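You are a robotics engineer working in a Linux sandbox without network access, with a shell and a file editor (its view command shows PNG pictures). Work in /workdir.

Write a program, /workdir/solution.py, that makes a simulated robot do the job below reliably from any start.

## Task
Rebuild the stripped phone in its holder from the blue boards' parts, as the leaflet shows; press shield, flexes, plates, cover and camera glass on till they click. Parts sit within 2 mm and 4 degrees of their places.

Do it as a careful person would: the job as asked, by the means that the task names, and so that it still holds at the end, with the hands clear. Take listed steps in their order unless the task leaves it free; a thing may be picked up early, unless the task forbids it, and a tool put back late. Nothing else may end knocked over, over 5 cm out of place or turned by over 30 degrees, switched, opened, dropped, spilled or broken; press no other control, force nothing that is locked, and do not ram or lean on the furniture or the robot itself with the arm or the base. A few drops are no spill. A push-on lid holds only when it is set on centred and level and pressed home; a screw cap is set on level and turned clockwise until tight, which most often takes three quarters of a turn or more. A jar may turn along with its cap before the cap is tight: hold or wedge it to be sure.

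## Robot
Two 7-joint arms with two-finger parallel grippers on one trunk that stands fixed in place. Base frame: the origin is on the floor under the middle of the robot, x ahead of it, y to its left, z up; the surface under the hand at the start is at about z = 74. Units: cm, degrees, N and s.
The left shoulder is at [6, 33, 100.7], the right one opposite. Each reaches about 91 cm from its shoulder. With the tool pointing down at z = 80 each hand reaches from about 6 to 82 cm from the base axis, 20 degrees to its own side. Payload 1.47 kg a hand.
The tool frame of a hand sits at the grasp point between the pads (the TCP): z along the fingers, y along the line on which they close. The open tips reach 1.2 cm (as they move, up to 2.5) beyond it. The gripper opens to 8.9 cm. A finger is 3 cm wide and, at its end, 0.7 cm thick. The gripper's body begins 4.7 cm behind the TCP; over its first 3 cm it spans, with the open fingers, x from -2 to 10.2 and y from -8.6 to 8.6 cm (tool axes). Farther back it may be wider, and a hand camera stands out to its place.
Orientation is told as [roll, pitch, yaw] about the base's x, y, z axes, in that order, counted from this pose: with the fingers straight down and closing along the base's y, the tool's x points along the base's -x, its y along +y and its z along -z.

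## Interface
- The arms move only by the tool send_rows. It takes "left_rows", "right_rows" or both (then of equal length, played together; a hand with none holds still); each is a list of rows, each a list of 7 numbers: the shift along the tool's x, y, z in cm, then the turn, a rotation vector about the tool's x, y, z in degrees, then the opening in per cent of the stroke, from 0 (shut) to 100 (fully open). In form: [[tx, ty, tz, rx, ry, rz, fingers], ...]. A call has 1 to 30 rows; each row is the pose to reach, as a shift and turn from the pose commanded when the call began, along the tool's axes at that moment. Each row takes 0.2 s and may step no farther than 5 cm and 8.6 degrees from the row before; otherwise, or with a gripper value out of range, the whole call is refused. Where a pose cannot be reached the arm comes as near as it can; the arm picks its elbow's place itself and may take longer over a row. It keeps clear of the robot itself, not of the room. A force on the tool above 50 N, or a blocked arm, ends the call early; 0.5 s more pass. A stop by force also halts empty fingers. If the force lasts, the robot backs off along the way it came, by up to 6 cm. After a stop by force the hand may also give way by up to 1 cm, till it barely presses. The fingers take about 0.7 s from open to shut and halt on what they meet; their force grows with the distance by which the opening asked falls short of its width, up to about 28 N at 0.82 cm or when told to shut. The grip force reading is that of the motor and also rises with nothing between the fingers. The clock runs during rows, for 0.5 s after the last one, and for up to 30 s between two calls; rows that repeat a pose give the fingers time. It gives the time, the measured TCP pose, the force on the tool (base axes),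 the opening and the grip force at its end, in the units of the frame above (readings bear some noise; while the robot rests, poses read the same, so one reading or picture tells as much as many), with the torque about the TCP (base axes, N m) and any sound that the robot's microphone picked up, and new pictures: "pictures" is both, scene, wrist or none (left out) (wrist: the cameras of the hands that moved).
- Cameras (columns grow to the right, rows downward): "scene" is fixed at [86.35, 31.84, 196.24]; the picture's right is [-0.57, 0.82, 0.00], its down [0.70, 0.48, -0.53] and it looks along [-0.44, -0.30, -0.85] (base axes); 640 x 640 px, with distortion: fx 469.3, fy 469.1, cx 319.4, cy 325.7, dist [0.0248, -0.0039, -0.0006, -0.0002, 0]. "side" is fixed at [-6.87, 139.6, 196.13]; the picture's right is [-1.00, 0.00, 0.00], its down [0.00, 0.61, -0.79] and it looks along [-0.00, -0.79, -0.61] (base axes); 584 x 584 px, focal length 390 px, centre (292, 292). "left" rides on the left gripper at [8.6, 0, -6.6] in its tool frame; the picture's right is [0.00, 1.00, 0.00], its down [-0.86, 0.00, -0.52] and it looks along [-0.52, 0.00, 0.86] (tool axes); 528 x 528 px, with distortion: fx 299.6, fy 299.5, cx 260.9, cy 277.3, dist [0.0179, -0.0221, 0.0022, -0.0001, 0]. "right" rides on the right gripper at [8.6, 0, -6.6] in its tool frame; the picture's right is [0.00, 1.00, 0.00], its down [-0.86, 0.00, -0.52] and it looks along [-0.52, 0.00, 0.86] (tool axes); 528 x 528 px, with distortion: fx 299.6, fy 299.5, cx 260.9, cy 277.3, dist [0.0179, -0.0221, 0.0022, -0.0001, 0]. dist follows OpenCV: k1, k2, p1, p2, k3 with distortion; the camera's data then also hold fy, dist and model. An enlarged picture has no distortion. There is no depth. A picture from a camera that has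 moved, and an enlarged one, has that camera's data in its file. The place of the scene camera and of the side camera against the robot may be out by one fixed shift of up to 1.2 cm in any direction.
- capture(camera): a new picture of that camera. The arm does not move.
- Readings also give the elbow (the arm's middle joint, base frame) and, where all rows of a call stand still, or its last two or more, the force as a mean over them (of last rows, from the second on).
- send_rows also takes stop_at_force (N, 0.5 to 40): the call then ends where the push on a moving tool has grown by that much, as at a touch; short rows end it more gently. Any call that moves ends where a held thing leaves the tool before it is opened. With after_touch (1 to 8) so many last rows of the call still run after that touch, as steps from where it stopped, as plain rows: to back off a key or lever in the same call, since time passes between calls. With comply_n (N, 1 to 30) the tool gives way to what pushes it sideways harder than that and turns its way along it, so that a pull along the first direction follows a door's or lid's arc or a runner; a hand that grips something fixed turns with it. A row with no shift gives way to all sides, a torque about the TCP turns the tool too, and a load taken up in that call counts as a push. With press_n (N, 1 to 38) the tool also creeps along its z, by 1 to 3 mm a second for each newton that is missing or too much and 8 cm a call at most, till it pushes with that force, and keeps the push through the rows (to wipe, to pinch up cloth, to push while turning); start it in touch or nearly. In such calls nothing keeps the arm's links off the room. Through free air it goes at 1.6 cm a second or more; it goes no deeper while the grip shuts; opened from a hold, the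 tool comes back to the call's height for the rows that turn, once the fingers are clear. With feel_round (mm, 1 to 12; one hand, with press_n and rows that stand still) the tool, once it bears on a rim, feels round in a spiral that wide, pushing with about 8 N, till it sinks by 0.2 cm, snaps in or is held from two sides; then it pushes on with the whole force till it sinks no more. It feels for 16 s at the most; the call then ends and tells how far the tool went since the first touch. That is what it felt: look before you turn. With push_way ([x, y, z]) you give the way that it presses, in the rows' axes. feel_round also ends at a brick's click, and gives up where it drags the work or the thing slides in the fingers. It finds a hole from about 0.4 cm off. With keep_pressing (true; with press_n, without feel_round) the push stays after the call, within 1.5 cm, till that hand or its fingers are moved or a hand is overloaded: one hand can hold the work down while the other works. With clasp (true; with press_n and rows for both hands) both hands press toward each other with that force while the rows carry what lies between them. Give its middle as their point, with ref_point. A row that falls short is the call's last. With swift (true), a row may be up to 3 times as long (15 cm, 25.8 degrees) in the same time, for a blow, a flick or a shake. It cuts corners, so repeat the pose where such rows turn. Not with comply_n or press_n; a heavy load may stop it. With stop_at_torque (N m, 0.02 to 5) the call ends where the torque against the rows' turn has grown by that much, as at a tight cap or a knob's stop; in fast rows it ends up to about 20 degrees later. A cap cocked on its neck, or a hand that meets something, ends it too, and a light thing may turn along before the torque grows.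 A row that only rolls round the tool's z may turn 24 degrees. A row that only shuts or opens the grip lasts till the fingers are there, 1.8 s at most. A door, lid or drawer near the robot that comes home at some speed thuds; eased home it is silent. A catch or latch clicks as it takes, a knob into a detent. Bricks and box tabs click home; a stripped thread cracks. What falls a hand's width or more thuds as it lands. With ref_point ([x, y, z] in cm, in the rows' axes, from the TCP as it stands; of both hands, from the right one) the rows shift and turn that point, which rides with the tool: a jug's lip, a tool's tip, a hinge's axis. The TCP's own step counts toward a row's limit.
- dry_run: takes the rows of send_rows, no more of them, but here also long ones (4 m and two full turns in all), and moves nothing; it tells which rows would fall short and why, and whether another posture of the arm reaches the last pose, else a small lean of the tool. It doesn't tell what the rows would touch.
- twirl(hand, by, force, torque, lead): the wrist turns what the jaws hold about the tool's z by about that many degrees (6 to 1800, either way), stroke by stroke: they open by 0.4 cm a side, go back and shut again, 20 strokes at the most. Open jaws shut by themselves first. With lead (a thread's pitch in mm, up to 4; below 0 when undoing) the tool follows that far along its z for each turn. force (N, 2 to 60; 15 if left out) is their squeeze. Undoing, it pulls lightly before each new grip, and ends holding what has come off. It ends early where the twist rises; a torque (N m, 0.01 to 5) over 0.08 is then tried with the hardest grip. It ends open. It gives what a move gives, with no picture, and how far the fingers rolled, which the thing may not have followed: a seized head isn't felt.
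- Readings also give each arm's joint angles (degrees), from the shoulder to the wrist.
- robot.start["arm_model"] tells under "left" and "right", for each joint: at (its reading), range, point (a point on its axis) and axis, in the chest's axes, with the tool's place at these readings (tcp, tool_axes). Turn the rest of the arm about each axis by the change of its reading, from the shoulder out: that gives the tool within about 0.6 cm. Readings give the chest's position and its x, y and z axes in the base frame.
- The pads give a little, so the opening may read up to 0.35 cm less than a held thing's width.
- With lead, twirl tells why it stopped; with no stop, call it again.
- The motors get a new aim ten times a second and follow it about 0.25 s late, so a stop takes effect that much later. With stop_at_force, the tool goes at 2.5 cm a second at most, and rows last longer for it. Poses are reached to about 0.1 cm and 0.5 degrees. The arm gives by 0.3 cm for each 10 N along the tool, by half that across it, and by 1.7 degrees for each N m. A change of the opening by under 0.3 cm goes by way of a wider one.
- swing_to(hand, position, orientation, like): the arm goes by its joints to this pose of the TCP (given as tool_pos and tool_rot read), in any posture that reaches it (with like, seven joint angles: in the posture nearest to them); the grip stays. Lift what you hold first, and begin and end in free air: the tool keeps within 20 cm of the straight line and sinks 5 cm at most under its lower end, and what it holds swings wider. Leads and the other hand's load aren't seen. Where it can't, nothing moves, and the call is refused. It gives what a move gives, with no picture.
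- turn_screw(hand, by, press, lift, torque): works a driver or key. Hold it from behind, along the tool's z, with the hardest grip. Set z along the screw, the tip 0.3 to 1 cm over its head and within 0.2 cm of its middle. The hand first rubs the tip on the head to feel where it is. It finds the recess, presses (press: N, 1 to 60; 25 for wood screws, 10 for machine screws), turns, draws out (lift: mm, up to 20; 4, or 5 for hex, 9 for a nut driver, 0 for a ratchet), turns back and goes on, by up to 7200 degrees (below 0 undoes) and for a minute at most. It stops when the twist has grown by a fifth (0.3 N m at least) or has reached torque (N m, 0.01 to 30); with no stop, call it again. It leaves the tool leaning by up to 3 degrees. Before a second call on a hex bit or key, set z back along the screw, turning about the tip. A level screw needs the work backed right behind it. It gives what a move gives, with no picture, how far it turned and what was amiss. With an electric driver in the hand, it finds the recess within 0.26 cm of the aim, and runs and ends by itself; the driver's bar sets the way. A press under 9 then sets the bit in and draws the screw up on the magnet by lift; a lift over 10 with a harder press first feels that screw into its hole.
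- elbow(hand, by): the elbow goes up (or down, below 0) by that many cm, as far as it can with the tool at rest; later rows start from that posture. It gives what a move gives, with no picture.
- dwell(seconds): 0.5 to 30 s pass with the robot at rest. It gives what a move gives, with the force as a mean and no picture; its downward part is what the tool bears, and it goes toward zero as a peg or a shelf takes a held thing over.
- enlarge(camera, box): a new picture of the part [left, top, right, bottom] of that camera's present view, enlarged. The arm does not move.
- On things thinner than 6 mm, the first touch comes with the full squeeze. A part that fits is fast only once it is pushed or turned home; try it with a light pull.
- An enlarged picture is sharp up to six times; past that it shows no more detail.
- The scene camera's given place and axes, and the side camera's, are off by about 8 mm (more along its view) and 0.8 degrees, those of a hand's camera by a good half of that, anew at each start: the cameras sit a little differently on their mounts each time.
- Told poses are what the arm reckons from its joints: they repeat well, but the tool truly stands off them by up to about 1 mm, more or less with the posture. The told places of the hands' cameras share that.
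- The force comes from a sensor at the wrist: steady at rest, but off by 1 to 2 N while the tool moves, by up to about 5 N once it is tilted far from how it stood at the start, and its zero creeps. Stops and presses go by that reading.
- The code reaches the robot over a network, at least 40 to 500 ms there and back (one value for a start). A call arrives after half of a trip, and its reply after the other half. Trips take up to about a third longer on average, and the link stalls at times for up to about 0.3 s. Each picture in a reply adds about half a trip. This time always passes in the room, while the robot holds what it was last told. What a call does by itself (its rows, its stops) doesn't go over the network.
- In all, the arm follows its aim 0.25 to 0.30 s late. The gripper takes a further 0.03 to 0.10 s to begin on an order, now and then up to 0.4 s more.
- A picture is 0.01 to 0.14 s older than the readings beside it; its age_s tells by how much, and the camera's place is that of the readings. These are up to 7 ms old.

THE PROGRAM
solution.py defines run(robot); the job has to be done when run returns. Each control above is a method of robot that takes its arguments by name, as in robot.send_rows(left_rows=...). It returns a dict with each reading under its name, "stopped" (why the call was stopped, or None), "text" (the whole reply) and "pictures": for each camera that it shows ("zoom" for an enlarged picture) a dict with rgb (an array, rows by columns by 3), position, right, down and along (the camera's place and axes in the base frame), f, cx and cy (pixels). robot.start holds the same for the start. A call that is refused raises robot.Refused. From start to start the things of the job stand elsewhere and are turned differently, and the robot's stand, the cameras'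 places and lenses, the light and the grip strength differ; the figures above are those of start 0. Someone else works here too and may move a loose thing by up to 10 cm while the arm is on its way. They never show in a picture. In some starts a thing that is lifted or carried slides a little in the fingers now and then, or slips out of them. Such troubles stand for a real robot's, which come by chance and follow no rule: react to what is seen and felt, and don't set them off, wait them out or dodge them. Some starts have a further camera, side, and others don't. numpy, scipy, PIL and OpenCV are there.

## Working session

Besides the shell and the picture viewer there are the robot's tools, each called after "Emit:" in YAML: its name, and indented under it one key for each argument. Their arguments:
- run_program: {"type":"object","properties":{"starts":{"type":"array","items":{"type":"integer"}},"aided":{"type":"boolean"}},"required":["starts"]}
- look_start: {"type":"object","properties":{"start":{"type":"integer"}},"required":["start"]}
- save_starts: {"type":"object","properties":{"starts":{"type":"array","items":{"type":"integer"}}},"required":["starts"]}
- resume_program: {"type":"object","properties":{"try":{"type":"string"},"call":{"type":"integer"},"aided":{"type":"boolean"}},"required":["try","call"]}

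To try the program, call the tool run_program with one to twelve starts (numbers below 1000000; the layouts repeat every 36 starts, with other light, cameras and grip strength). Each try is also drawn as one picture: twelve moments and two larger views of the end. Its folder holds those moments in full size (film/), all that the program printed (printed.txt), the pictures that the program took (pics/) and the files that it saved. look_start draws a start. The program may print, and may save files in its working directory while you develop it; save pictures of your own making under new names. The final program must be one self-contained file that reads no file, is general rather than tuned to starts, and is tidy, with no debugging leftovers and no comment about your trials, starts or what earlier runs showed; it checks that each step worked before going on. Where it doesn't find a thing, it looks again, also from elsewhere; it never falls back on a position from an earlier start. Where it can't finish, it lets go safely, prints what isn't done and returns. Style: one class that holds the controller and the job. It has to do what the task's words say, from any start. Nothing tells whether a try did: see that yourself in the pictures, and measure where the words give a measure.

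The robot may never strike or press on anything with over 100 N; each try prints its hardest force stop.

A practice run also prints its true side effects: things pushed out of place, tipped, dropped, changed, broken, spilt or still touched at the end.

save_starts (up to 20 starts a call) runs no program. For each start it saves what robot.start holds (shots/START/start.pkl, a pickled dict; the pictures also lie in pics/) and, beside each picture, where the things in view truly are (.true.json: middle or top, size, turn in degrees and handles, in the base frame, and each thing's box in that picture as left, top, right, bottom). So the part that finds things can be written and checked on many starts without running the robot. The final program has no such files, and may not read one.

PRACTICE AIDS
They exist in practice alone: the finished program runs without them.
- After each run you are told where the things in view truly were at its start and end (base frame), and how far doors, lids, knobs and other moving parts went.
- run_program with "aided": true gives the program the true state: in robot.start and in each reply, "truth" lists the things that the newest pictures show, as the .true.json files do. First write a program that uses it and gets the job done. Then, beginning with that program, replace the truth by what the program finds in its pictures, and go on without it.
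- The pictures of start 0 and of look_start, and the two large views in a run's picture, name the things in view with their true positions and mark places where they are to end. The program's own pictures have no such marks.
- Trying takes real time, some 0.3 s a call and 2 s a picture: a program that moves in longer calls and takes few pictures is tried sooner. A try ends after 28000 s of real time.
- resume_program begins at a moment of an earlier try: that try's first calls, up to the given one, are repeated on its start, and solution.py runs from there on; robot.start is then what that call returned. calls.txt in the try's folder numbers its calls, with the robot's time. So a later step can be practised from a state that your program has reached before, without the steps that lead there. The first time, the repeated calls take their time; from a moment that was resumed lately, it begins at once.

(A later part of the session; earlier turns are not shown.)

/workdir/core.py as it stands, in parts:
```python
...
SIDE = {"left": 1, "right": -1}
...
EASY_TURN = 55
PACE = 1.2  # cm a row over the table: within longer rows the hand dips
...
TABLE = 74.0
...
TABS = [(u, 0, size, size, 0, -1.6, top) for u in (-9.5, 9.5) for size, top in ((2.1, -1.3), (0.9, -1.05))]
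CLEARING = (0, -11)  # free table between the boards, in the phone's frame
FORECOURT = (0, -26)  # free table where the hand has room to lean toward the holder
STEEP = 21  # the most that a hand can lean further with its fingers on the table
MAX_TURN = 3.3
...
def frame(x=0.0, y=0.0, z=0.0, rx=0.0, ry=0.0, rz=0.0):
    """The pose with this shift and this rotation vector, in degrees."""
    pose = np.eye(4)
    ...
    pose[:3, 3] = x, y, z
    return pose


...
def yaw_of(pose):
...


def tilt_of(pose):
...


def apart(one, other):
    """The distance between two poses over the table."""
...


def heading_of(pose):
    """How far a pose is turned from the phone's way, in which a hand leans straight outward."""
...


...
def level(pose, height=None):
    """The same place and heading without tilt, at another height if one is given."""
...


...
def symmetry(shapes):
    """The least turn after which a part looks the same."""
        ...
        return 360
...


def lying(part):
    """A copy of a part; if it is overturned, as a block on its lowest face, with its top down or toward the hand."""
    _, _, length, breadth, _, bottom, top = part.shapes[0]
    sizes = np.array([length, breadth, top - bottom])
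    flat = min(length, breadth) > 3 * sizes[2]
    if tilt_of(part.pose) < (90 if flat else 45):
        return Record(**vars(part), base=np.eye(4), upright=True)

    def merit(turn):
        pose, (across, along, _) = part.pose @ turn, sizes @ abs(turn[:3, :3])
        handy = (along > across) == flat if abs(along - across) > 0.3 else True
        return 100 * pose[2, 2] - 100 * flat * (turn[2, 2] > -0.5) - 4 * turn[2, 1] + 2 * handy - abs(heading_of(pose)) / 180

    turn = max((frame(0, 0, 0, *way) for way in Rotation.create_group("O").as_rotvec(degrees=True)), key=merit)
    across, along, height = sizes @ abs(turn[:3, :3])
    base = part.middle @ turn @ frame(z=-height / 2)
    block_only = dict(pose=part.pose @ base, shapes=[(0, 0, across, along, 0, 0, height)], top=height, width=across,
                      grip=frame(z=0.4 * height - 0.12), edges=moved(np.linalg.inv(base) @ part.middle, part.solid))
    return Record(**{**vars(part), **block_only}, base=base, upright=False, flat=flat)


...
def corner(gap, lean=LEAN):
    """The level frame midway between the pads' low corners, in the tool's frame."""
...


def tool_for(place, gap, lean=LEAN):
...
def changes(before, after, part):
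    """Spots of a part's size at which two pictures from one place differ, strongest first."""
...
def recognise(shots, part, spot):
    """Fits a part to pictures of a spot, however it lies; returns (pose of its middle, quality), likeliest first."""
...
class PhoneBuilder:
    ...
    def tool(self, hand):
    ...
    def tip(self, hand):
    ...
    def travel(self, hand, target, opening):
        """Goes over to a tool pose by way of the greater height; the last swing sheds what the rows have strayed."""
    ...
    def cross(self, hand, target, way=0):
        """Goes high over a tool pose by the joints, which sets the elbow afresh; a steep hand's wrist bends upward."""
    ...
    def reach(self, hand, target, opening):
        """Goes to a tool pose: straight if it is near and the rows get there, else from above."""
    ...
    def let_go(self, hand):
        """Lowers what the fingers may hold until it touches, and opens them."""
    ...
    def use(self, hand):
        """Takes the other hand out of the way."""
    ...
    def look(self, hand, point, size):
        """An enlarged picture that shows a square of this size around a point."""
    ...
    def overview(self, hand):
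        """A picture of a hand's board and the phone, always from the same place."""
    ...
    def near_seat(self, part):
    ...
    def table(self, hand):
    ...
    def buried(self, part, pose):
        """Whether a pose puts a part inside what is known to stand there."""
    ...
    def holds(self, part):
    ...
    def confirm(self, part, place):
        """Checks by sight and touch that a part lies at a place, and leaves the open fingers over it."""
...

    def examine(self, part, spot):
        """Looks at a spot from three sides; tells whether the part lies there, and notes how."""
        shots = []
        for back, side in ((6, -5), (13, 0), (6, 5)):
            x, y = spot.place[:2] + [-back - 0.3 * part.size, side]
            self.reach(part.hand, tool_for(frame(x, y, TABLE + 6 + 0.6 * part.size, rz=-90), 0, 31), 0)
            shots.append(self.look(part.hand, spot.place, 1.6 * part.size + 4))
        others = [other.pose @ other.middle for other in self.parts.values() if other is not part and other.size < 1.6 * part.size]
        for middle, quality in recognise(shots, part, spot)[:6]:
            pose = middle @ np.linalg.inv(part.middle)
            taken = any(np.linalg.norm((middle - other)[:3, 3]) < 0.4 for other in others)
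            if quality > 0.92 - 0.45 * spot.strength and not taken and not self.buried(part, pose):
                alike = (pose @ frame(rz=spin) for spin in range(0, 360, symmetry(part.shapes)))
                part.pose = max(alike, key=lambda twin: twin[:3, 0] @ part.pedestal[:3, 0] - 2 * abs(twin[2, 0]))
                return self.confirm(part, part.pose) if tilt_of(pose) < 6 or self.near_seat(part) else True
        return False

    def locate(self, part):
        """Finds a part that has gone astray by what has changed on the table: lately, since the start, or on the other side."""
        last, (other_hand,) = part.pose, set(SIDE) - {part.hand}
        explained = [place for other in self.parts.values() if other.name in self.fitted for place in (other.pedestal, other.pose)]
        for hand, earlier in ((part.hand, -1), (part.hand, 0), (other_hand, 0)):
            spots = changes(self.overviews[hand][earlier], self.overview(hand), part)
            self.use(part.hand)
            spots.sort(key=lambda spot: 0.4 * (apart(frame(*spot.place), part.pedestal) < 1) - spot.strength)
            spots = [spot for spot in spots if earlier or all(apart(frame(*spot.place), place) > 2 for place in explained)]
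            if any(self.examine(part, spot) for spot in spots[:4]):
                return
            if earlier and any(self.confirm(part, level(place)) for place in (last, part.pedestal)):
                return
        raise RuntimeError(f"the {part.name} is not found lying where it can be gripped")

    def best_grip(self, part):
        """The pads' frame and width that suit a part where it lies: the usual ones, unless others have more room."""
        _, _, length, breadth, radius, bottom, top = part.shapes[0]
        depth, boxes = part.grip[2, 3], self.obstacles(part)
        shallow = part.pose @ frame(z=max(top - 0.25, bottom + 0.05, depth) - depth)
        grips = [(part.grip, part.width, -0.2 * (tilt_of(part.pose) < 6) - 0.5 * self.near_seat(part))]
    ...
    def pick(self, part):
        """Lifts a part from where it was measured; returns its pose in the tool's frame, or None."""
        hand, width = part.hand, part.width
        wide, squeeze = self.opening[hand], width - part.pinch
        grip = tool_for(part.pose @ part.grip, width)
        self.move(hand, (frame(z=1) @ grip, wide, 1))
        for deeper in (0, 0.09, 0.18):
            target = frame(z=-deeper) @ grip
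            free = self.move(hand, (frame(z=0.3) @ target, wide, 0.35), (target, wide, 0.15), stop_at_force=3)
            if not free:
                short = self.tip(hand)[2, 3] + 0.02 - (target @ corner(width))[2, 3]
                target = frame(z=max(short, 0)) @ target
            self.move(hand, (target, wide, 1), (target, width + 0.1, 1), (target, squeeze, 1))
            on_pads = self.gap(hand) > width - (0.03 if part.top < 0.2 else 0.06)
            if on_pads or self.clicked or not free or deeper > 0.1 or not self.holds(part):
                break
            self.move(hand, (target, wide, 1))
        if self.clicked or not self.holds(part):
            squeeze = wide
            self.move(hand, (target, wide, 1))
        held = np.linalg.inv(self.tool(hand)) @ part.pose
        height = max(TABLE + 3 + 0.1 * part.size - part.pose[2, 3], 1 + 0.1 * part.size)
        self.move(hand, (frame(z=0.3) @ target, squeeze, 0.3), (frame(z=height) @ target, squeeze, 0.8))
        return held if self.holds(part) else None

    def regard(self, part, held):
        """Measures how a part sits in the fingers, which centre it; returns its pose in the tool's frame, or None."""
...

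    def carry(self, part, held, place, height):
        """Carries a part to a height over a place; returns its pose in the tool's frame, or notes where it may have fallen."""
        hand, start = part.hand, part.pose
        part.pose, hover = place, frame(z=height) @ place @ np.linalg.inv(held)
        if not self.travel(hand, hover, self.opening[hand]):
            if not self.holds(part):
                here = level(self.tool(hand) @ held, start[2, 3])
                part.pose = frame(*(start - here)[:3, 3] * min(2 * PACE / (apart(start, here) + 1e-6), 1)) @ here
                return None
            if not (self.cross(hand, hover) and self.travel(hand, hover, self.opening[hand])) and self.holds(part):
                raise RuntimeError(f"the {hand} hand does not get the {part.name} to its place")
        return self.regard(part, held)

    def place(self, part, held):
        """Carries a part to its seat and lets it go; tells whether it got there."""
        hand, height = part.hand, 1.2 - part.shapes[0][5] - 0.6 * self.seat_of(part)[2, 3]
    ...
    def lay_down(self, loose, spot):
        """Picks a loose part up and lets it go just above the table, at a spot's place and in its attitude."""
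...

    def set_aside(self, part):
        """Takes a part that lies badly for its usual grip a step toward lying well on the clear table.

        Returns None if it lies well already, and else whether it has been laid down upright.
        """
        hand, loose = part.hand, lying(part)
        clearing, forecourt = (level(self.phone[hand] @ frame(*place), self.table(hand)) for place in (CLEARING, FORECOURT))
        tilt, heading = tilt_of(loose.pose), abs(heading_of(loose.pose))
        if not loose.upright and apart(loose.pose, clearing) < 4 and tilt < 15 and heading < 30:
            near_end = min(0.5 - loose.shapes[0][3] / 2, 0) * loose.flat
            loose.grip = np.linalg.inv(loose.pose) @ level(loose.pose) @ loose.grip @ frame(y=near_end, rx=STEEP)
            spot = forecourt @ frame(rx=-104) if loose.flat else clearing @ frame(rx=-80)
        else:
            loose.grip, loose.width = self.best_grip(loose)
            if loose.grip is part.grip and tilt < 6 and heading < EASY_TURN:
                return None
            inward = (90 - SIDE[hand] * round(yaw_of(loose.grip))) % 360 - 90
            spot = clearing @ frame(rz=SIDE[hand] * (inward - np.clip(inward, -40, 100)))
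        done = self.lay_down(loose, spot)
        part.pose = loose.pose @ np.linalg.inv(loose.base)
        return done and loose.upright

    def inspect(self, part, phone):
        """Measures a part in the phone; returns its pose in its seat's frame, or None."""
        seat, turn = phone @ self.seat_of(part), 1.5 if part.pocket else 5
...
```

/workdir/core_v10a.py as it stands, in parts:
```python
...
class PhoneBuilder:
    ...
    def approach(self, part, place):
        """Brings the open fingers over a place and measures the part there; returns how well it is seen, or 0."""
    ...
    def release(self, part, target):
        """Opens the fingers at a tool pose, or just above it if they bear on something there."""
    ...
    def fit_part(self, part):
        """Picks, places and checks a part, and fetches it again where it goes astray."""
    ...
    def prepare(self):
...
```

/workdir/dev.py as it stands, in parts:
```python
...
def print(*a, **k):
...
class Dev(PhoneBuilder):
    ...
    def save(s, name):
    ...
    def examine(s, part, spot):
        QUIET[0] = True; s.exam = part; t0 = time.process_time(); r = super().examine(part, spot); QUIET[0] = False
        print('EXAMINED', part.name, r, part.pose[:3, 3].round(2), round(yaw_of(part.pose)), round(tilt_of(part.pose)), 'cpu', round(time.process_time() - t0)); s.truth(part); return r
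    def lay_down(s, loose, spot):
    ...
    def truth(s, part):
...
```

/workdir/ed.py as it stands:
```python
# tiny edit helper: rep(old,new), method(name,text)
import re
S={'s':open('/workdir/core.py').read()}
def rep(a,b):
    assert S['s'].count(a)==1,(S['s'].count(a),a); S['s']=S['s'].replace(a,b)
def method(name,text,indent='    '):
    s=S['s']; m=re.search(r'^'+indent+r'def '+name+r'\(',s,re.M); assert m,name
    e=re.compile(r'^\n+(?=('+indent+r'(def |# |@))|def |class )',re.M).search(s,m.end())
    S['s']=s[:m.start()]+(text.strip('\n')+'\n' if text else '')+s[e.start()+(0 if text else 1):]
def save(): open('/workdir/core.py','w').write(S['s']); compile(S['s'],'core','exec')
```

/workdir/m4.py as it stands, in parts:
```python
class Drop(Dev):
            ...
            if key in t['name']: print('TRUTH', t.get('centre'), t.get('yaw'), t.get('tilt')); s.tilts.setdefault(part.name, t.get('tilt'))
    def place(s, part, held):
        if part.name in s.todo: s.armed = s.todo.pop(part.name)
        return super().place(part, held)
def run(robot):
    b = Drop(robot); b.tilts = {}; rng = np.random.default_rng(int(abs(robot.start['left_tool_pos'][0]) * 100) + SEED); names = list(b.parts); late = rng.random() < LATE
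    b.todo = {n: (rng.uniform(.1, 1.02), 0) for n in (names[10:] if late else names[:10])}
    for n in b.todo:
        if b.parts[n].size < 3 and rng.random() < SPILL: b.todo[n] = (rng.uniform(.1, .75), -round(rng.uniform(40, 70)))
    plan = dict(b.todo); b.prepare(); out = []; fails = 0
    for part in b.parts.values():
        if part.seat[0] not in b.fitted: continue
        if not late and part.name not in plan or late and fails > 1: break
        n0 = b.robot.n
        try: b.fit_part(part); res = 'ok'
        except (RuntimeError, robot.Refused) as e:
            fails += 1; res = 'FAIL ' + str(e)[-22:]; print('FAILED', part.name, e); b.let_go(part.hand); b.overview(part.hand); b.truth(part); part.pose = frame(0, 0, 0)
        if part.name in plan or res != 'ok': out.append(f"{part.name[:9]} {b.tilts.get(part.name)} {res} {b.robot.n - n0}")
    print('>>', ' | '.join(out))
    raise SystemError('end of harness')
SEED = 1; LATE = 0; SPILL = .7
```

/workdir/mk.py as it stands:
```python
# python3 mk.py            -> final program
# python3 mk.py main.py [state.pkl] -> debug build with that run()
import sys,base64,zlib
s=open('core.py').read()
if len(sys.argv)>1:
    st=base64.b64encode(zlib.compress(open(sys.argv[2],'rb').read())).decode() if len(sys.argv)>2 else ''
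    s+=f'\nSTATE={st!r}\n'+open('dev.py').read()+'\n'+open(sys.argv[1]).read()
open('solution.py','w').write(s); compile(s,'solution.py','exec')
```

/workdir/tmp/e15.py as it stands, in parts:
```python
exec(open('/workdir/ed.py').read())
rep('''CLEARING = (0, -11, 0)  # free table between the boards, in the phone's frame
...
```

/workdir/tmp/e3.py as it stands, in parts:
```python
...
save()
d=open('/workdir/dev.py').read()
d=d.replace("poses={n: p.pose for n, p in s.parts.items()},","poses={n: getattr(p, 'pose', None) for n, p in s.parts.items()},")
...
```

```bash
cd /workdir && sed -n '/== dock board/,/== front camera/p' runs/040_start1/log.txt | cut -c1-125 | sed -e 's/ E \[.*//' | grep -v '^CHANGES' | sed -n '18,125p'
```

```text
#118 t203.1 r tip [69.53   3.16  85.043] yaw -90.0 tilt [-0.1 -0. ] gap 2.55 0.0N F [1.8, 0.2, 1.8]
#119 t205.3 r tip [45.605 -4.336 98.037] yaw -90.1 tilt [-14.1   0.1] gap 2.55 0.1N F [1.3, -0.3, 1.0]
#120 t207.5 r tip [45.469 -4.196 97.949] yaw -90.0 tilt [-14.    0.1] gap 0.0 22.8N F [0.8, 0.0, 0.9]
#122 t210.5 r tip [59.174 -6.339 84.089] yaw -90.0 tilt [-14.1  -0.2] gap 0.0 22.7N F [0.7, 0.4, 0.4]
#123 t211.9 r tip [59.204 -6.324 81.389] yaw -90.0 tilt [-13.9  -0.1] gap 0.0 22.9N F [1.1, 0.3, 1.1]
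#124 t213.1 r tip [59.204 -6.344 81.409] yaw -90.0 tilt [-13.9  -0.1] gap 0.0 22.9N F [1.4, 0.3, 0.9]
#126 t216.1 r tip [52.184 -1.404 81.389] yaw -90.1 tilt [-13.9  -0.1] gap 0.0 22.7N F [0.6, -0.2, 0.8]
#127 t217.2 r tip [52.184 -1.364 81.399] yaw -90.0 tilt [-13.9  -0.1] gap 0.0 22.8N F [0.9, 0.0, 0.6]
#129 t220.2 r tip [59.179  3.646 81.279] yaw -90.0 tilt [-14.   -0.1] gap 0.0 22.5N F [0.5, -0.2, 1.0]
#130 t221.3 r tip [59.164  3.636 81.319] yaw -90.0 tilt [-13.9  -0.1] gap 0.0 22.7N F [0.5, -0.4, 0.8]
RECOGNISE r020_dock_board [65.9 -1.3] [([66.7, -1.2, 74.0], -90, 7, 0.81), ([66.7, -1.2, 74.0], -89, 8, 0.8), ([66.7, -1.2, 7
EXAMINED dock board True [66.74 -1.22 73.89] -90 7 cpu 10
TRUTH [66.8, -1.3, 74.2] -90.0 0
CHOICE dock board (90, [0.0, 0.0, -0.07], 0) room -0.27 strain 0 part [66.74 -1.22 73.89] -90 7
TRUTH [66.8, -1.3, 74.2] -90.0 0
LAY dock board upright (2.3, 1.6) heading 0 tilt 7 grip [ 0.   0.  -0.1  0.   0.  90. ] to 0 0
#132 t233.5 r tip [59.169  3.596 85.059] yaw -90.0 tilt [-14.   -0.1] gap 0.0 22.4N F [1.0, 0.0, 1.1]
#133 t238.2 r tip [66.745 -1.315 84.222] yaw -0.4 tilt [ 3.  -6.5] gap 0.0 23.0N F [0.2, 1.0, 2.0]
#134 t240.5 r tip [66.74  -1.205 76.757] yaw -0.4 tilt [ 3.  -6.5] gap 2.27 0.1N F [0.5, 1.3, 2.2]
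#135 t241.6 r tip [66.72  -1.205 76.767] yaw -0.4 tilt [ 3.  -6.5] gap 2.27 0.1N F [0.4, 1.4, 1.9]
  fit f021_dock_board q=0.89 d=[ 0.09  -0.026  0.    -0.    -0.    -0.329] at [66.719 -1.313 73.883] -90.46
#137 t243.4 r tip [66.7   -1.298 74.796] yaw -0.9 tilt [ 3.  -6.3] gap 2.27 0.1N F [0.4, 0.7, 2.4]
#138 t245.2 r tip [66.687 -1.298 74.186] yaw -0.9 tilt [ 3.  -6.3] gap 2.27 0.1N F [0.4, 0.9, 2.8]
#139 t246.9 r tip [66.717 -1.29  74.199] yaw -0.9 tilt [ 3.  -6.9] gap 1.29 0.0N F [0.2, 0.9, 2.0]
#140 t248.3 r tip [66.727 -1.3   74.209] yaw -0.9 tilt [ 3.  -6.9] gap 2.27 0.1N F [0.2, 1.6, 2.1]
#141 t250.2 r tip [66.717 -1.33  77.569] yaw -0.9 tilt [ 3.  -6.9] gap 2.27 0.0N F [0.4, 1.3, 1.8]
GRIP dock board None
LAID False
#142 t251.8 r tip [66.647 -1.31  84.959] yaw -0.9 tilt [ 3.  -6.9] gap 2.27 0.1N F [0.4, 0.9, 2.0]
#143 t256.8 r tip [45.524 -4.241 98.   ] yaw -90.0 tilt [-14.    0.2] gap 2.27 0.1N F [1.0, 0.2, 0.7]
#144 t258.1 r tip [45.489 -4.251 98.039] yaw -90.0 tilt [-14.    0.2] gap 0.0 22.7N F [0.6, 0.0, 0.8]
#146 t261.2 r tip [59.344 -6.444 84.079] yaw -89.9 tilt [-14.1  -0.1] gap 0.0 22.3N F [0.6, 0.0, 0.9]
#147 t262.6 r tip [59.259 -6.374 81.349] yaw -89.9 tilt [-14.   -0.1] gap 0.0 22.5N F [0.7, 0.1, 1.4]
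#148 t263.8 r tip [59.259 -6.394 81.379] yaw -89.9 tilt [-14.   -0.1] gap 0.0 22.5N F [1.0, 0.1, 1.0]
#150 t266.8 r tip [52.289 -1.424 81.379] yaw -90.0 tilt [-14.   -0.1] gap 0.0 22.9N F [1.2, 0.0, 0.8]
#151 t267.9 r tip [52.309 -1.404 81.389] yaw -89.9 tilt [-14.   -0.1] gap 0.0 22.3N F [1.4, -0.2, 0.7]
#153 t270.9 r tip [59.264  3.586 81.339] yaw -90.0 tilt [-14.1  -0.1] gap 0.0 22.5N F [1.2, 0.0, 0.8]
#154 t272.0 r tip [59.249  3.576 81.359] yaw -89.9 tilt [-14.   -0.1] gap 0.0 22.6N F [1.0, 0.3, 0.8]
RECOGNISE r023_dock_board [66.  -1.4] [([66.9, -1.3, 73.9], -90, 0, 0.85), ([66.8, -1.2, 74.1], -90, 0, 0.83), ([66.8, -1.2, 
#156 t284.6 r tip [66.851 -1.201 76.878] yaw -90.1 tilt [0.  0.2] gap 3.0 0.0N F [1.7, 0.3, 1.9]
#157 t285.7 r tip [66.816 -1.255 76.827] yaw -90.2 tilt [-0.1  0.1] gap 3.0 0.0N F [1.8, 0.2, 1.6]
  fit f024_dock_board q=0.88 d=[ 0.02  -0.009  0.    -0.     0.    -0.125] at [66.859 -1.278 73.811] -90.32
#159 t287.9 r tip [66.908 -2.094 75.225] yaw -90.1 tilt [-0.1  0.1] gap 0.0 23.1N F [2.1, 0.6, 1.6]
#160 t289.0 r tip [66.888 -2.054 75.245] yaw -90.1 tilt [-0.1  0.1] gap 0.0 23.5N F [2.0, 0.2, 1.2]
#161 t291.1 r tip [66.908 -2.064 74.485] yaw -90.1 tilt [-0.1  0.1] gap 0.0 22.3N F [1.9, 0.5, 1.7]
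HEIGHT dock board 0.225
#162 t292.6 r tip [66.838 -1.994 75.785] yaw -90.1 tilt [-0.1  0.1] gap 0.0 23.0N F [1.9, 0.7, 1.2]
#163 t293.9 r tip [66.815 -1.342 76.862] yaw -90.7 tilt [ 0.3 -0.3] gap 3.0 0.1N F [1.2, 0.8, 1.5]
#164 t295.0 r tip [66.846 -1.219 76.817] yaw -90.5 tilt [-0.1  0.1] gap 3.0 0.1N F [1.8, 0.7, 0.8]
  fit f025_dock_board q=0.92 d=[-0.063 -0.008  0.     0.     0.     0.402] at [66.852 -1.215 74.035] -89.91
EXAMINED dock board True [66.85 -1.21 74.04] -90 0 cpu 10
TRUTH [66.9, -1.3, 74.2] -90.0 0
CHOICE dock board (-90, [0.0, 0.0, -0.07], 40) room -0.17 strain 0 part [66.85 -1.21 74.04] -90 0
TRUTH [66.9, -1.3, 74.2] -90.0 0
LAY dock board upright (2.3, 1.6) heading 0 tilt 0 grip [  0.    0.   -0.1 -31.3  31.3 -86. ] to 50 0
#166 t297.2 r tip [66.851 -1.323 84.976] yaw -90.5 tilt [-0.2  0.1] gap 3.0 0.1N F [1.5, 0.6, 1.2]
#167 t299.9 r tip [66.867 -1.232 84.377] yaw 179.9 tilt [-40.2   0.1] gap 3.0 0.2N F [-0.3, 0.3, 0.8]
#168 t302.4 r tip [66.854 -1.165 76.729] yaw -180.0 tilt [-40.2   0.1] gap 2.27 0.1N F [-0.4, 0.3, 0.2]
#169 t303.4 r tip [66.874 -1.205 76.779] yaw -180.0 tilt [-40.2   0.1] gap 2.27 0.0N F [-0.1, 0.2, 0.1]
  fit f026_dock_board q=0.83 d=[ 0.018  0.078  0.     0.     0.    -0.858] at [66.93  -1.233 74.035] -90.77
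#171 t305.3 r tip [66.879 -1.244 75.004] yaw 179.2 tilt [-40.   -0.2] gap 2.27 0.0N F [-0.6, 0.4, 0.4]
#172 t307.0 r tip [66.999 -1.214 74.324] yaw 179.2 tilt [-40.   -0.2] gap 2.27 0.1N F [-0.9, -0.1, 1.0]
#173 t308.9 r tip [66.807 -1.24  74.321] yaw 179.2 tilt [-40.3   0.2] gap 1.29 0.0N F [-0.1, -0.2, 0.2]
#174 t310.2 r tip [66.817 -1.251 74.311] yaw 179.2 tilt [-40.3   0.2] gap 2.27 0.1N F [-0.2, 0.4, 0.5]
#175 t312.0 r tip [66.827 -1.246 77.563] yaw 179.2 tilt [-40.4   0.2] gap 2.27 0.1N F [-0.4, 0.4, 0.0]
GRIP dock board None
LAID False
#176 t313.7 r tip [66.785 -1.279 85.002] yaw 179.2 tilt [-39.9   0.4] gap 2.27 0.0N F [-0.9, 0.4, 0.8]
#177 t316.3 r tip [45.479 -4.264 97.98 ] yaw -89.8 tilt [-14.1  -0.1] gap 2.27 0.0N F [0.6, 0.4, 0.4]
#178 t317.6 r tip [45.449 -4.264 98.009] yaw -89.9 tilt [-14.2  -0.1] gap 0.0 22.5N F [0.7, 0.4, 0.7]
#180 t320.5 r tip [59.299 -6.4   84.119] yaw -90.1 tilt [-14.2  -0. ] gap 0.0 22.8N F [0.5, 0.5, 1.3]
#181 t322.0 r tip [59.349 -6.326 81.429] yaw -90.0 tilt [-14.    0.1] gap 0.0 22.7N F [1.0, 0.2, 1.0]
#182 t323.1 r tip [59.324 -6.326 81.409] yaw -90.0 tilt [-14.1   0.1] gap 0.0 22.4N F [1.1, 0.1, 1.2]
#184 t326.2 r tip [52.299 -1.406 81.379] yaw -90.0 tilt [-14.    0.1] gap 0.0 22.9N F [1.5, -0.2, 0.9]
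#185 t327.2 r tip [52.294 -1.376 81.389] yaw -90.0 tilt [-14.1   0.1] gap 0.0 22.5N F [1.3, 0.5, 1.2]
#187 t330.2 r tip [59.334  3.65  81.329] yaw -90.1 tilt [-14.1  -0. ] gap 0.0 22.8N F [0.8, 0.4, 0.3]
#188 t331.3 r tip [59.314  3.654 81.359] yaw -90.0 tilt [-14.1   0.1] gap 0.0 23.1N F [0.7, 0.5, 0.6]
RECOGNISE r028_dock_board [66.  -1.4] [([66.9, -1.2, 74.0], -91, 0, 0.83), ([66.9, -1.2, 74.0], -91, 0, 0.83), ([66.9, -1.2, 
#190 t343.9 r tip [66.876 -1.202 76.917] yaw -90.7 tilt [-0.1 -0.1] gap 3.0 0.0N F [1.7, 0.8, 2.0]
#191 t345.0 r tip [66.826 -1.222 76.867] yaw -90.7 tilt [-0.1 -0.1] gap 3.0 0.0N F [1.5, 1.0, 2.1]
  fit f029_dock_board q=0.90 d=[ 0.03   0.038  0.     0.     0.    -0.062] at [66.889 -1.257 73.963] -90.57
#193 t347.1 r tip [66.868 -2.041 75.405] yaw -90.7 tilt [-0.1 -0.1] gap 0.0 22.6N F [1.2, 1.1, 1.5]
#194 t348.2 r tip [66.858 -2.041 75.415] yaw -90.7 tilt [-0.1 -0.1] gap 0.0 22.8N F [1.4, 1.5, 1.5]
#195 t350.6 r tip [66.868 -2.041 74.475] yaw -90.7 tilt [-0.1 -0.1] gap 0.0 21.7N F [1.8, 0.8, 2.4]
HEIGHT dock board 0.062
#196 t352.0 r tip [66.843 -2.031 75.774] yaw -90.7 tilt [-0.2 -0.1] gap 0.0 22.6N F [1.8, 1.0, 1.6]
#197 t353.3 r tip [66.89  -1.228 76.818] yaw -90.7 tilt [ 0. -0.] gap 3.0 0.0N F [2.1, 0.7, 1.9]
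#198 t354.4 r tip [66.89  -1.227 76.828] yaw -90.6 tilt [0. 0.] gap 3.0 0.0N F [1.6, 0.9, 1.9]
  fit f030_dock_board q=0.89 d=[ 0.009  0.016  0.     0.    -0.     0.561] at [66.905 -1.266 74.025] -90.01
EXAMINED dock board True [66.9  -1.27 74.03] -90 0 cpu 10
TRUTH [66.9, -1.3, 74.2] -90.0 0
CHOICE dock board (90, [0.87, -0.0, -0.07], 0) room 0.02 strain 0 part [66.9  -1.27 74.03] -90 0
TRUTH [66.9, -1.3, 74.2] -90.0 0
LAY dock board upright (2.3, 1.6) heading 0 tilt 0 grip [ 0.9 -0.  -0.1  0.   0.  90. ] to 0 0
#200 t356.6 r tip [66.796 -1.287 84.927] yaw -90.6 tilt [-0.1  0. ] gap 3.0 0.1N F [1.5, 1.0, 1.4]
#201 t361.4 r tip [66.943 -2.155 84.209] yaw 0.0 tilt [ 0.1 -0.1] gap 3.0 0.0N F [0.0, 2.0, 1.8]
#202 t363.4 r tip [66.91  -2.185 76.739] yaw 0.0 tilt [ 0.1 -0. ] gap 2.27 0.0N F [0.0, 1.9, 2.1]
#203 t364.6 r tip [66.91  -2.175 76.769] yaw 0.0 tilt [ 0.1 -0. ] gap 2.27 0.1N F [0.1, 1.8, 2.2]
  fit f031_dock_board q=0.97 d=[ 0.073 -0.04   0.    -0.     0.    -0.105] at [66.865 -1.339 74.025] -90.11
#205 t366.4 r tip [66.87  -2.175 75.019] yaw 0.0 tilt [ 0.1 -0. ] gap 2.27 0.0N F [0.2, 1.5, 2.2]
#206 t368.4 r tip [66.87  -2.235 74.099] yaw 0.0 tilt [ 0.1 -0. ] gap 2.27 0.1N F [0.1, 1.5, 2.6]
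#207 t370.5 r tip [66.88  -2.194 74.149] yaw 0.0 tilt [ 0.1 -0. ] gap 1.32 0.3N F [0.4, 1.7, 2.7]
#208 t371.8 r tip [66.87  -2.205 74.14 ] yaw 0.0 tilt [ 0.1 -0. ] gap 2.32 0.0N F [0.2, 1.3, 2.1]
#209 t373.7 r tip [66.884 -2.205 77.27 ] yaw -0.1 tilt [ 0.1 -0.1] gap 2.32 0.1N F [0.1, 1.5, 2.1]
GRIP dock board None
LAID False
#210 t375.4 r tip [66.828 -2.24  85.077] yaw -0.1 tilt [-0.2  0.1] gap 2.32 0.0N F [-0.1, 1.6, 2.2]
#211 t380.0 r tip [45.549 -4.216 97.951] yaw -89.9 tilt [-14.1   0.1] gap 2.32 0.1N F [0.5, 0.7, 0.9]
```

```bash
cd /workdir && sed -n '/== dock board/,/== front camera/p' runs/040_start1/log.txt | cut -c1-125 | sed -e 's/ E \[.*//' | grep -v '^CHANGES' | sed -n '140,200p'; grep -l 'not found\|does not' runs/0[2-3]*/log.txt | head -40
```

```text
#229 t416.7 r tip [66.818 -1.969 74.485] yaw -89.9 tilt [-0.1  0. ] gap 0.0 22.2N F [1.8, 0.9, 1.8]
HEIGHT dock board -0.015
#230 t418.2 r tip [66.808 -2.029 75.815] yaw -89.9 tilt [-0.1  0. ] gap 0.0 22.1N F [2.1, 0.6, 1.1]
#231 t419.5 r tip [66.826 -1.252 76.837] yaw -89.9 tilt [-0.1 -0.1] gap 3.0 0.0N F [2.0, 0.5, 1.1]
#232 t420.6 r tip [66.836 -1.272 76.827] yaw -89.9 tilt [-0.1 -0.1] gap 3.0 0.0N F [2.3, 0.5, 1.6]
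  fit f035_dock_board q=0.90 d=[ 0.029  0.011  0.    -0.    -0.     0.019] at [66.879 -1.272 74.035] -89.98
EXAMINED dock board True [66.88 -1.27 74.04] -90 0 cpu 11
TRUTH [66.9, -1.3, 74.2] -90.0 0
CHOICE dock board (-90, [0.87, 0.0, -0.07], 40) room 0.08 strain 0 part [66.88 -1.27 74.04] -90 0
TRUTH [66.9, -1.3, 74.2] -90.0 0
LAY dock board upright (2.3, 1.6) heading 0 tilt 0 grip [  0.9   0.   -0.1 -31.3  31.3 -86. ] to 50 0
#234 t422.9 r tip [66.816 -1.288 85.037] yaw -89.8 tilt [-0.1  0. ] gap 3.0 0.0N F [2.2, 0.8, 1.3]
#235 t425.6 r tip [66.869 -2.167 84.354] yaw 179.8 tilt [-40.1   0.1] gap 3.0 0.1N F [0.1, 0.4, 0.6]
#236 t427.8 r tip [66.917 -2.095 76.759] yaw 179.9 tilt [-40.2   0.1] gap 2.27 0.0N F [-0.3, 0.6, 0.8]
#237 t428.8 r tip [66.911 -2.129 76.756] yaw 179.9 tilt [-40.1   0.2] gap 2.27 0.0N F [0.2, 0.6, 0.7]
  fit f036_dock_board q=0.78 d=[-0.03   0.063  0.     0.     0.    -0.764] at [66.942 -1.242 74.035] -90.75
  fit f037_dock_board q=0.81 d=[ 0.052  0.012 -0.02  -0.    -0.    -2.166] at [66.943 -1.224 74.015] -90.85
  fit f038_dock_board q=0.47 d=[-0.046  0.115 -0.034 -0.    -0.    -1.272] at [67.243  0.276 74.001] -89.95
  fit f039_dock_board q=0.58 d=[-0.06  -0.014  0.01  -0.    -0.     2.023] at [65.825 -1.011 74.045] -97.09
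  fit f040_dock_board q=0.43 d=[ 0.003 -0.144  0.041  0.    -0.     1.166] at [66.043  0.183 74.076] -71.86
#239 t430.9 r tip [66.929 -2.129 74.972] yaw 179.4 tilt [-39.9  -0.1] gap 2.27 0.0N F [0.1, 0.6, 0.8]
#240 t432.8 r tip [66.959 -2.099 74.012] yaw 179.4 tilt [-39.9  -0.1] gap 2.27 0.2N F [0.4, 0.9, 1.3]
#241 t434.5 r tip [66.888 -2.066 74.044] yaw 178.9 tilt [-40.2   0.3] gap 1.57 5.2N F [0.1, -0.2, 1.0]
#242 t436.4 r tip [66.858 -2.126 77.244] yaw 178.9 tilt [-40.2   0.3] gap 1.57 5.6N F [-0.4, 0.1, 0.0]
GRIP dock board [ 0.824 -0.044  0.009]
#243 t439.7 r tip [59.054  7.945 77.79 ] yaw -130.7 tilt [-40.    0.4] gap 1.57 5.7N F [-0.4, 0.2, 0.4]
#244 t440.8 r tip [59.068  7.915 77.822] yaw -130.3 tilt [-40.1   0.5] gap 1.57 5.7N F [0.1, 0.5, 0.6]
  fit f041_dock_board q=0.75 d=[ 0.008 -0.07   0.     0.     0.     0.084] at [59.058  7.912 77.788] -130.19
TARGET [59.161  7.951 74.083]
#246 t444.4 r tip [59.154  7.968 74.122] yaw -130.3 tilt [-40.1  -0. ] gap 1.57 5.5N F [0.0, 0.4, 0.2]
#247 t446.9 r tip [59.113  7.971 75.468] yaw -130.3 tilt [-40.2  -0.1] gap 3.47 0.0N F [-0.1, 0.3, 0.4]
LAID True
#248 t448.8 r tip [59.139  7.942 85.005] yaw -130.3 tilt [-40.1  -0. ] gap 3.47 0.0N F [0.2, -0.1, 0.7]
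#249 t451.9 r tip [58.496  8.43  84.239] yaw -40.2 tilt [-0.1 -0.2] gap 3.47 0.1N F [1.1, 1.2, 1.8]
#250 t453.8 r tip [58.507  8.39  76.807] yaw -40.1 tilt [-0.1 -0.1] gap 3.0 0.0N F [1.4, 0.9, 2.3]
#251 t455.0 r tip [58.416  8.497 76.838] yaw -40.0 tilt [ 0.  -0.1] gap 3.0 0.0N F [1.1, 1.1, 2.1]
  fit f042_dock_board q=0.94 d=[-0.074 -0.033  0.     0.     0.     1.004] at [58.405  8.531 74.083] -38.98
#253 t457.0 r tip [58.954  8.049 75.556] yaw -39.2 tilt [ 0.  -0.1] gap 0.0 22.0N F [1.4, 1.2, 2.3]
#254 t458.2 r tip [58.994  8.069 75.566] yaw -39.2 tilt [ 0.  -0.1] gap 0.0 22.4N F [1.7, 1.3, 2.2]
#255 t460.8 r tip [59.004  8.039 74.486] yaw -39.2 tilt [ 0.  -0.1] gap 0.0 22.0N F [1.2, 1.3, 2.5]
HEIGHT dock board -0.047
#256 t462.6 r tip [59.044  7.985 75.837] yaw -38.8 tilt [ 0.1 -0.1] gap 0.0 22.7N F [1.6, 0.8, 1.8]
#257 t464.0 r tip [58.435  8.466 76.788] yaw -38.8 tilt [ 0.  -0.1] gap 3.0 0.1N F [1.2, 1.3, 1.9]
#258 t465.2 r tip [58.376  8.505 76.758] yaw -38.9 tilt [ 0.  -0.1] gap 3.0 0.1N F [1.4, 0.6, 2.1]
  fit f043_dock_board q=0.94 d=[ 0.062 -0.031  0.     0.     0.    -0.112] at [58.434  8.468 74.036] -39.09
CHOICE dock board usual room 0.08 strain 0 part [58.43  8.47 74.04] -39 0
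TRUTH [66.9, -1.3, 74.2] -90.0 0
#260 DRY {'stopped': None, 'text': 'every row is in reach'}
#261 t467.4 r tip [58.498  8.404 75.018] yaw -39.1 tilt [ 0.  -0.1] gap 3.0 0.1N F [1.8, 0.9, 2.2]
#262 t469.1 r tip [58.459  8.493 74.018] yaw -39.2 tilt [ 0.  -0.1] gap 3.0 0.1N F [1.5, 1.3, 1.8]
#263 t470.7 r tip [58.459  8.485 74.001] yaw -39.3 tilt [ 0.2 -0.1] gap 2.27 8.5N F [1.7, 1.7, 4.9]
#264 t472.7 r tip [58.458  8.47  77.189] yaw -39.2 tilt [ 0.1 -0.1] gap 2.27 8.4N F [1.7, 0.8, 1.9]
GRIP dock board [ 0.008  0.028 -0.035]
#265 t475.8 r tip [69.49   3.293 76.828] yaw -90.0 tilt [0.  0.1] gap 2.27 8.3N F [1.9, 1.3, 1.9]
#266 t476.9 r tip [69.47   3.246 76.788] yaw -90.1 tilt [ 0.  -0.1] gap 2.27 7.5N F [2.2, 0.5, 1.9]
  fit f044_dock_board q=0.97 d=[-0.003  0.037  0.     0.     0.    -0.026] at [69.479  3.249 76.754] -90.10
  fit f045_dock_board q=0.96 d=[ 0.019  0.02   0.045 -0.056  0.05  -0.032] at [69.503  8.492 75.679] -90.02
TARGET [69.509  3.239 75.898]
#269 t479.7 r tip [69.47   3.226 75.908] yaw -90.1 tilt [ 0.  -0.1] gap 2.27 7.7N F [2.3, 0.2, 1.4]
#270 t482.0 r tip [69.392  3.21  77.283] yaw -90.0 tilt [0.1 0. ] gap 4.23 0.1N F [1.9, 0.5, 1.6]
  fit f046_dock_board q=0.94 d=[ 0.03   0.015  0.071 -0.034  0.084  0.037] at [69.498  8.481 75.705] -89.95
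runs/024_start37/log.txt
runs/024_start60/log.txt
runs/024_start61/log.txt
runs/027_start1/log.txt
runs/027_start11/log.txt
runs/027_start14/log.txt
runs/027_start16/log.txt
runs/027_start3/log.txt
runs/027_start8/log.txt
runs/028_start64/log.txt
runs/029_start11/log.txt
runs/029_start14/log.txt
runs/029_start2/log.txt
runs/029_start21/log.txt
runs/029_start3/log.txt
runs/029_start30/log.txt
runs/029_start8/log.txt
runs/030_start77/log.txt
runs/033_start115/log.txt
runs/037_start124/log.txt
runs/037_start132/log.txt
```

```bash
cd /workdir && cat > tmp/e16.py <<'E'
exec(open('/workdir/ed.py').read())
rep('''CLEARING = (0, -11)  # free table between the boards, in the phone's frame
FORECOURT = (0, -26)  # free table where the hand has room to lean toward the holder
''','''CLEARING = -11  # v of free table between the boards, where a stray part is laid down
FORECOURT = -26  # v of free table where the hand has room to turn a part over
''')
rep('''"""A copy of a part; if it is overturned, as a block on its lowest face, with its top down or toward the hand."""''',
    '''"""A copy of a part; if it is overturned, as a block on its lowest face that rolls upright about its u."""''')
rep('''        return 100 * pose[2, 2] - 100 * flat * (turn[2, 2] > -0.5) - 4 * turn[2, 1] + 2 * handy - abs(heading_of(pose)) / 180
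''','''        stands = pose[2, 2] - flat * (turn[2, 2] > -0.5)
        return 100 * stands + 4 * abs(turn[2, 1]) + 2 * handy - 0.2 * turn[2, 1] - abs(heading_of(pose)) / 180
''')
rep('''                short = self.tip(hand)[2, 3] + 0.02 - (target @ corner(width))[2, 3]
''','''                short = self.tip(hand)[2, 3] + (-0.04 if thin else 0.02) - (target @ corner(width))[2, 3]
''')
rep('''        hand, width = part.hand, part.width
        wide, squeeze''','''        hand, width, thin = part.hand, part.width, part.top < 0.2
        wide, squeeze''')
rep("(0.03 if part.top < 0.2 else 0.06)","(0.03 if thin else 0.06)")
method('carry','''
    def carry(self, part, held, place, height):
        """Carries a part to a height over a place; returns its pose in the tool's frame, or notes where it was lost."""
        hand, start = part.hand, part.pose
        part.pose, hover = place, frame(z=height) @ place @ np.linalg.inv(held)
        if self.travel(hand, hover, self.opening[hand]) or (
                self.holds(part) and self.cross(hand, hover) and self.travel(hand, hover, self.opening[hand])):
            return self.regard(part, held)
        part.pose = here = level(self.tool(hand) @ held, start[2, 3])
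        if self.holds(part):
            self.let_go(hand)
        else:
            part.pose = frame(*(start - here)[:3, 3] * min(2 * PACE / (apart(start, here) + 1e-6), 1)) @ here
        return None
''')
method('set_aside','''
    def set_aside(self, part):
        """Takes a part that lies badly for its usual grip a step toward lying well on the clear table.

        Returns None if it lies well already, and else whether it has been laid down upright.
        """
        hand, loose = part.hand, lying(part)
        free = frame(-SIDE[hand] * max(4 - part.size / 2, 0), CLEARING if loose.upright else FORECOURT)
        spot = level(self.phone[hand] @ free, self.table(hand))
        tilt, heading = tilt_of(loose.pose), abs(heading_of(loose.pose))
        if not loose.upright and apart(loose.pose, spot) < 6 and tilt < 15 and heading < 40:
            near_end = min(0.5 - loose.shapes[0][3] / 2, 0) * loose.flat
            loose.grip = np.linalg.inv(loose.pose) @ level(loose.pose) @ loose.grip @ frame(y=near_end, rx=STEEP)
            spot = spot @ frame(rx=-104 if loose.flat else -80)
        else:
            loose.grip, loose.width = self.best_grip(loose)
            if loose.grip is part.grip and tilt < 6 and heading < EASY_TURN:
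                return None
            turn = (yaw_of(loose.grip) + 180 - 20 * SIDE[hand]) % 360 - 180 + 20 * SIDE[hand]
            spot = spot @ frame(rz=np.clip(turn, -EASY_TURN, EASY_TURN) - turn)
        done = self.lay_down(loose, spot)
        part.pose = loose.pose @ np.linalg.inv(loose.base)
        return done and loose.upright
''')
method('examine','''
    def examine(self, part, spot):
        """Looks at a spot from three sides; returns how well the part is seen there, or 0, and its pose."""
        shots = []
        for back, side in ((6, -5), (13, 0), (6, 5)):
            x, y = spot.place[:2] + [-back - 0.3 * part.size, side]
            self.reach(part.hand, tool_for(frame(x, y, TABLE + 6 + 0.6 * part.size, rz=-90), 0, 31), 0)
            shots.append(self.look(part.hand, spot.place, 1.6 * part.size + 4))
        others = [other.pose @ other.middle for other in self.parts.values() if other is not part and other.size < 1.6 * part.size]
        for middle, quality in recognise(shots, part, spot)[:6]:
            pose = middle @ np.linalg.inv(part.middle)
            taken = any(np.linalg.norm((middle - other)[:3, 3]) < 0.4 for other in others)
            if quality > 0.92 - 0.45 * spot.strength and not taken and not self.buried(part, pose):
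                alike = (pose @ frame(rz=spin) for spin in range(0, 360, symmetry(part.shapes)))
                return quality, max(alike, key=lambda twin: twin[:3, 0] @ part.pedestal[:3, 0] - 2 * abs(twin[2, 0]))
        return 0, None

    def recognised(self, part, spots):
        """Looks for a part at some spots until it is seen well; notes the best find that bears a check."""
        finds = []
        for spot in spots:
            finds.append(self.examine(part, spot))
            if finds[-1][0] > 0.7:
                break
        for quality, pose in sorted(finds, key=lambda find: -find[0]):
            if quality:
                part.pose = pose
                if tilt_of(pose) > 6 and not self.near_seat(part) or self.confirm(part, pose):
                    return True
        return False
''')
method('locate','''
    def locate(self, part):
        """Finds a part that has gone astray by what has changed on the table: lately, since the start, or on the other side."""
        last, (other_hand,) = part.pose, set(SIDE) - {part.hand}
        explained = [place for other in self.parts.values() if other.name in self.fitted for place in (other.pedestal, other.pose)]

        def promise(spot):
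            place = frame(*spot.place)
            return spot.strength - 0.4 * (apart(place, part.pedestal) < 1) + 0.2 * (apart(place, last) < 2 + part.size / 2)

        for hand, earlier in ((part.hand, -1), (part.hand, 0), (other_hand, 0)):
            spots = sorted(changes(self.overviews[hand][earlier], self.overview(hand), part), key=promise, reverse=True)
            self.use(part.hand)
            spots = [spot for spot in spots if earlier or all(apart(frame(*spot.place), place) > 2 for place in explained)]
            if self.recognised(part, spots[:4]):
                return
            if earlier and any(self.confirm(part, level(place)) for place in (last, part.pedestal)):
                return
        raise RuntimeError(f"the {part.name} is not found lying where it can be gripped")
''')
save()
E
python3 tmp/e16.py && python3 - <<'E'
s=open('/workdir/dev.py').read()
a=s.index("        print('EXAMINED'"); b=s.index('\n',a)
s=s[:a]+"        print('EXAMINED', part.name, round(r[0], 2), *(() if r[1] is None else (r[1][:3, 3].round(2), round(yaw_of(r[1])), round(tilt_of(r[1])))), 'cpu', round(time.process_time() - t0)); s.truth(part); return r"+s[b:]
open('/workdir/dev.py','w').write(s)
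E
python3 - <<'E'
import sys; sys.path.insert(0,'/workdir')
from core import *
for hand in SIDE:
    for g in (0,90,-90,180,-180,179.9):
        turn=(g + 180 - 20 * SIDE[hand]) % 360 - 180 + 20 * SIDE[hand]; print(hand,g,turn)
E
```

```text
left 0 0
left 90 90
left -90 -90
left 180 180
left -180 180
left 179.9 179.89999999999998
right 0 0
right 90 90
right -90 -90
right 180 -180
right -180 -180
right 179.9 -180.10000000000002
```

```bash
cd /workdir && python3 - <<'E'
exec(open('/workdir/ed.py').read())
rep("            turn = (yaw_of(loose.grip) + 180 - 20 * SIDE[hand]) % 360 - 180 + 20 * SIDE[hand]\n","            turn = yaw_of(loose.grip)\n")
save()
s=open('m4.py').read()
s=s[:s.index("    def place(s, part, held):")]+'''    def place(s, part, held):
        if part.name in s.todo: s.armed = s.todo.pop(part.name); return super().place(part, held)
        held = s.carry(part, held, part.pedestal, 1.5)
        if held is None: return False
        s.release(part, part.pedestal @ frame(z=0.05) @ np.linalg.inv(held)); return True
    def settle(s, part): return True
    def flip(s, part):
        hand = part.hand; s.overviews[hand][1:] = [s.overview(hand)]; s.approach(part, part.pose)
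        spot = level(s.phone[hand] @ frame(-SIDE[hand] * max(4 - part.size / 2, 0), FORECOURT), s.table(hand))
        loose = lying(part); _, _, a, b, _, lo, hi = part.shapes[0]
        turn = 90 if a > b else 0
        if turn: loose.grip, loose.width = frame(rz=-90 * SIDE[hand]) @ frame(z=part.grip[2, 3]), b
        s.lay_down(loose, spot @ frame(rz=turn * SIDE[hand])); s.confirm(part, loose.pose) if not turn else None
        if not turn: loose.pose = part.pose
        loose.grip = frame(rz=-turn * SIDE[hand]) @ frame(0, 0.5 - max(a, b) / 2, min(part.grip[2, 3], -0.05), rx=STEEP)
        s.lay_down(loose, spot @ frame(rx=-104) @ frame(rz=turn * SIDE[hand])); print('DROP flipped', part.name)
        part.pose = level(spot)
    def overview(s, hand):
        if s.keep: s.keep = False; return s.overviews[hand][-1]
        return super().overview(hand)
def run(robot):
    b = Drop(robot); b.tilts = {}; b.keep = False; rng = np.random.default_rng(int(abs(robot.start['left_tool_pos'][0]) * 100) + SEED); b.todo = {}
    b.prepare(); out = []
    for name in [rng.choice(FLAT), rng.choice(CHUNKY)]:
        part = b.parts[name]; n0 = b.robot.n; TAG[0] = name.replace(' ', '_')
        try:
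            if name in FLAT: b.flip(part); b.keep = True; part.pose = frame(rx=180) @ part.pose; part.pose[:3, 3] = b.phone[part.hand][:3, 3] - [26, 0, 1.6]
            else: b.todo[name] = (rng.uniform(.45, .7), -round(rng.uniform(45, 70)))
            b.fit_part(part); res = 'ok'
        except (RuntimeError, robot.Refused) as e:
            res = 'FAIL ' + str(e)[-22:]; print('FAILED', part.name, e); b.let_go(part.hand); b.overview(part.hand); b.truth(part); out.append(f'{name} {res}'); break
        out.append(f"{name} {b.tilts.get(part.name)} {res} {b.robot.n - n0}")
    print('>>', ' | '.join(out))
    raise SystemError('end of harness')
FLAT = ['main board', 'dock board', 'chip shield', 'battery flex', 'charging coil', 'dock plate', 'board plate', 'camera glass']
CHUNKY = ['front camera', 'ear speaker', 'wide camera', 'main camera', 'coin motor', 'headphone jack', 'speaker box']
SEED = 1
'''
open('m5.py','w').write(s)
E
python3 mk.py m5.py
```

```text
(no output)
```

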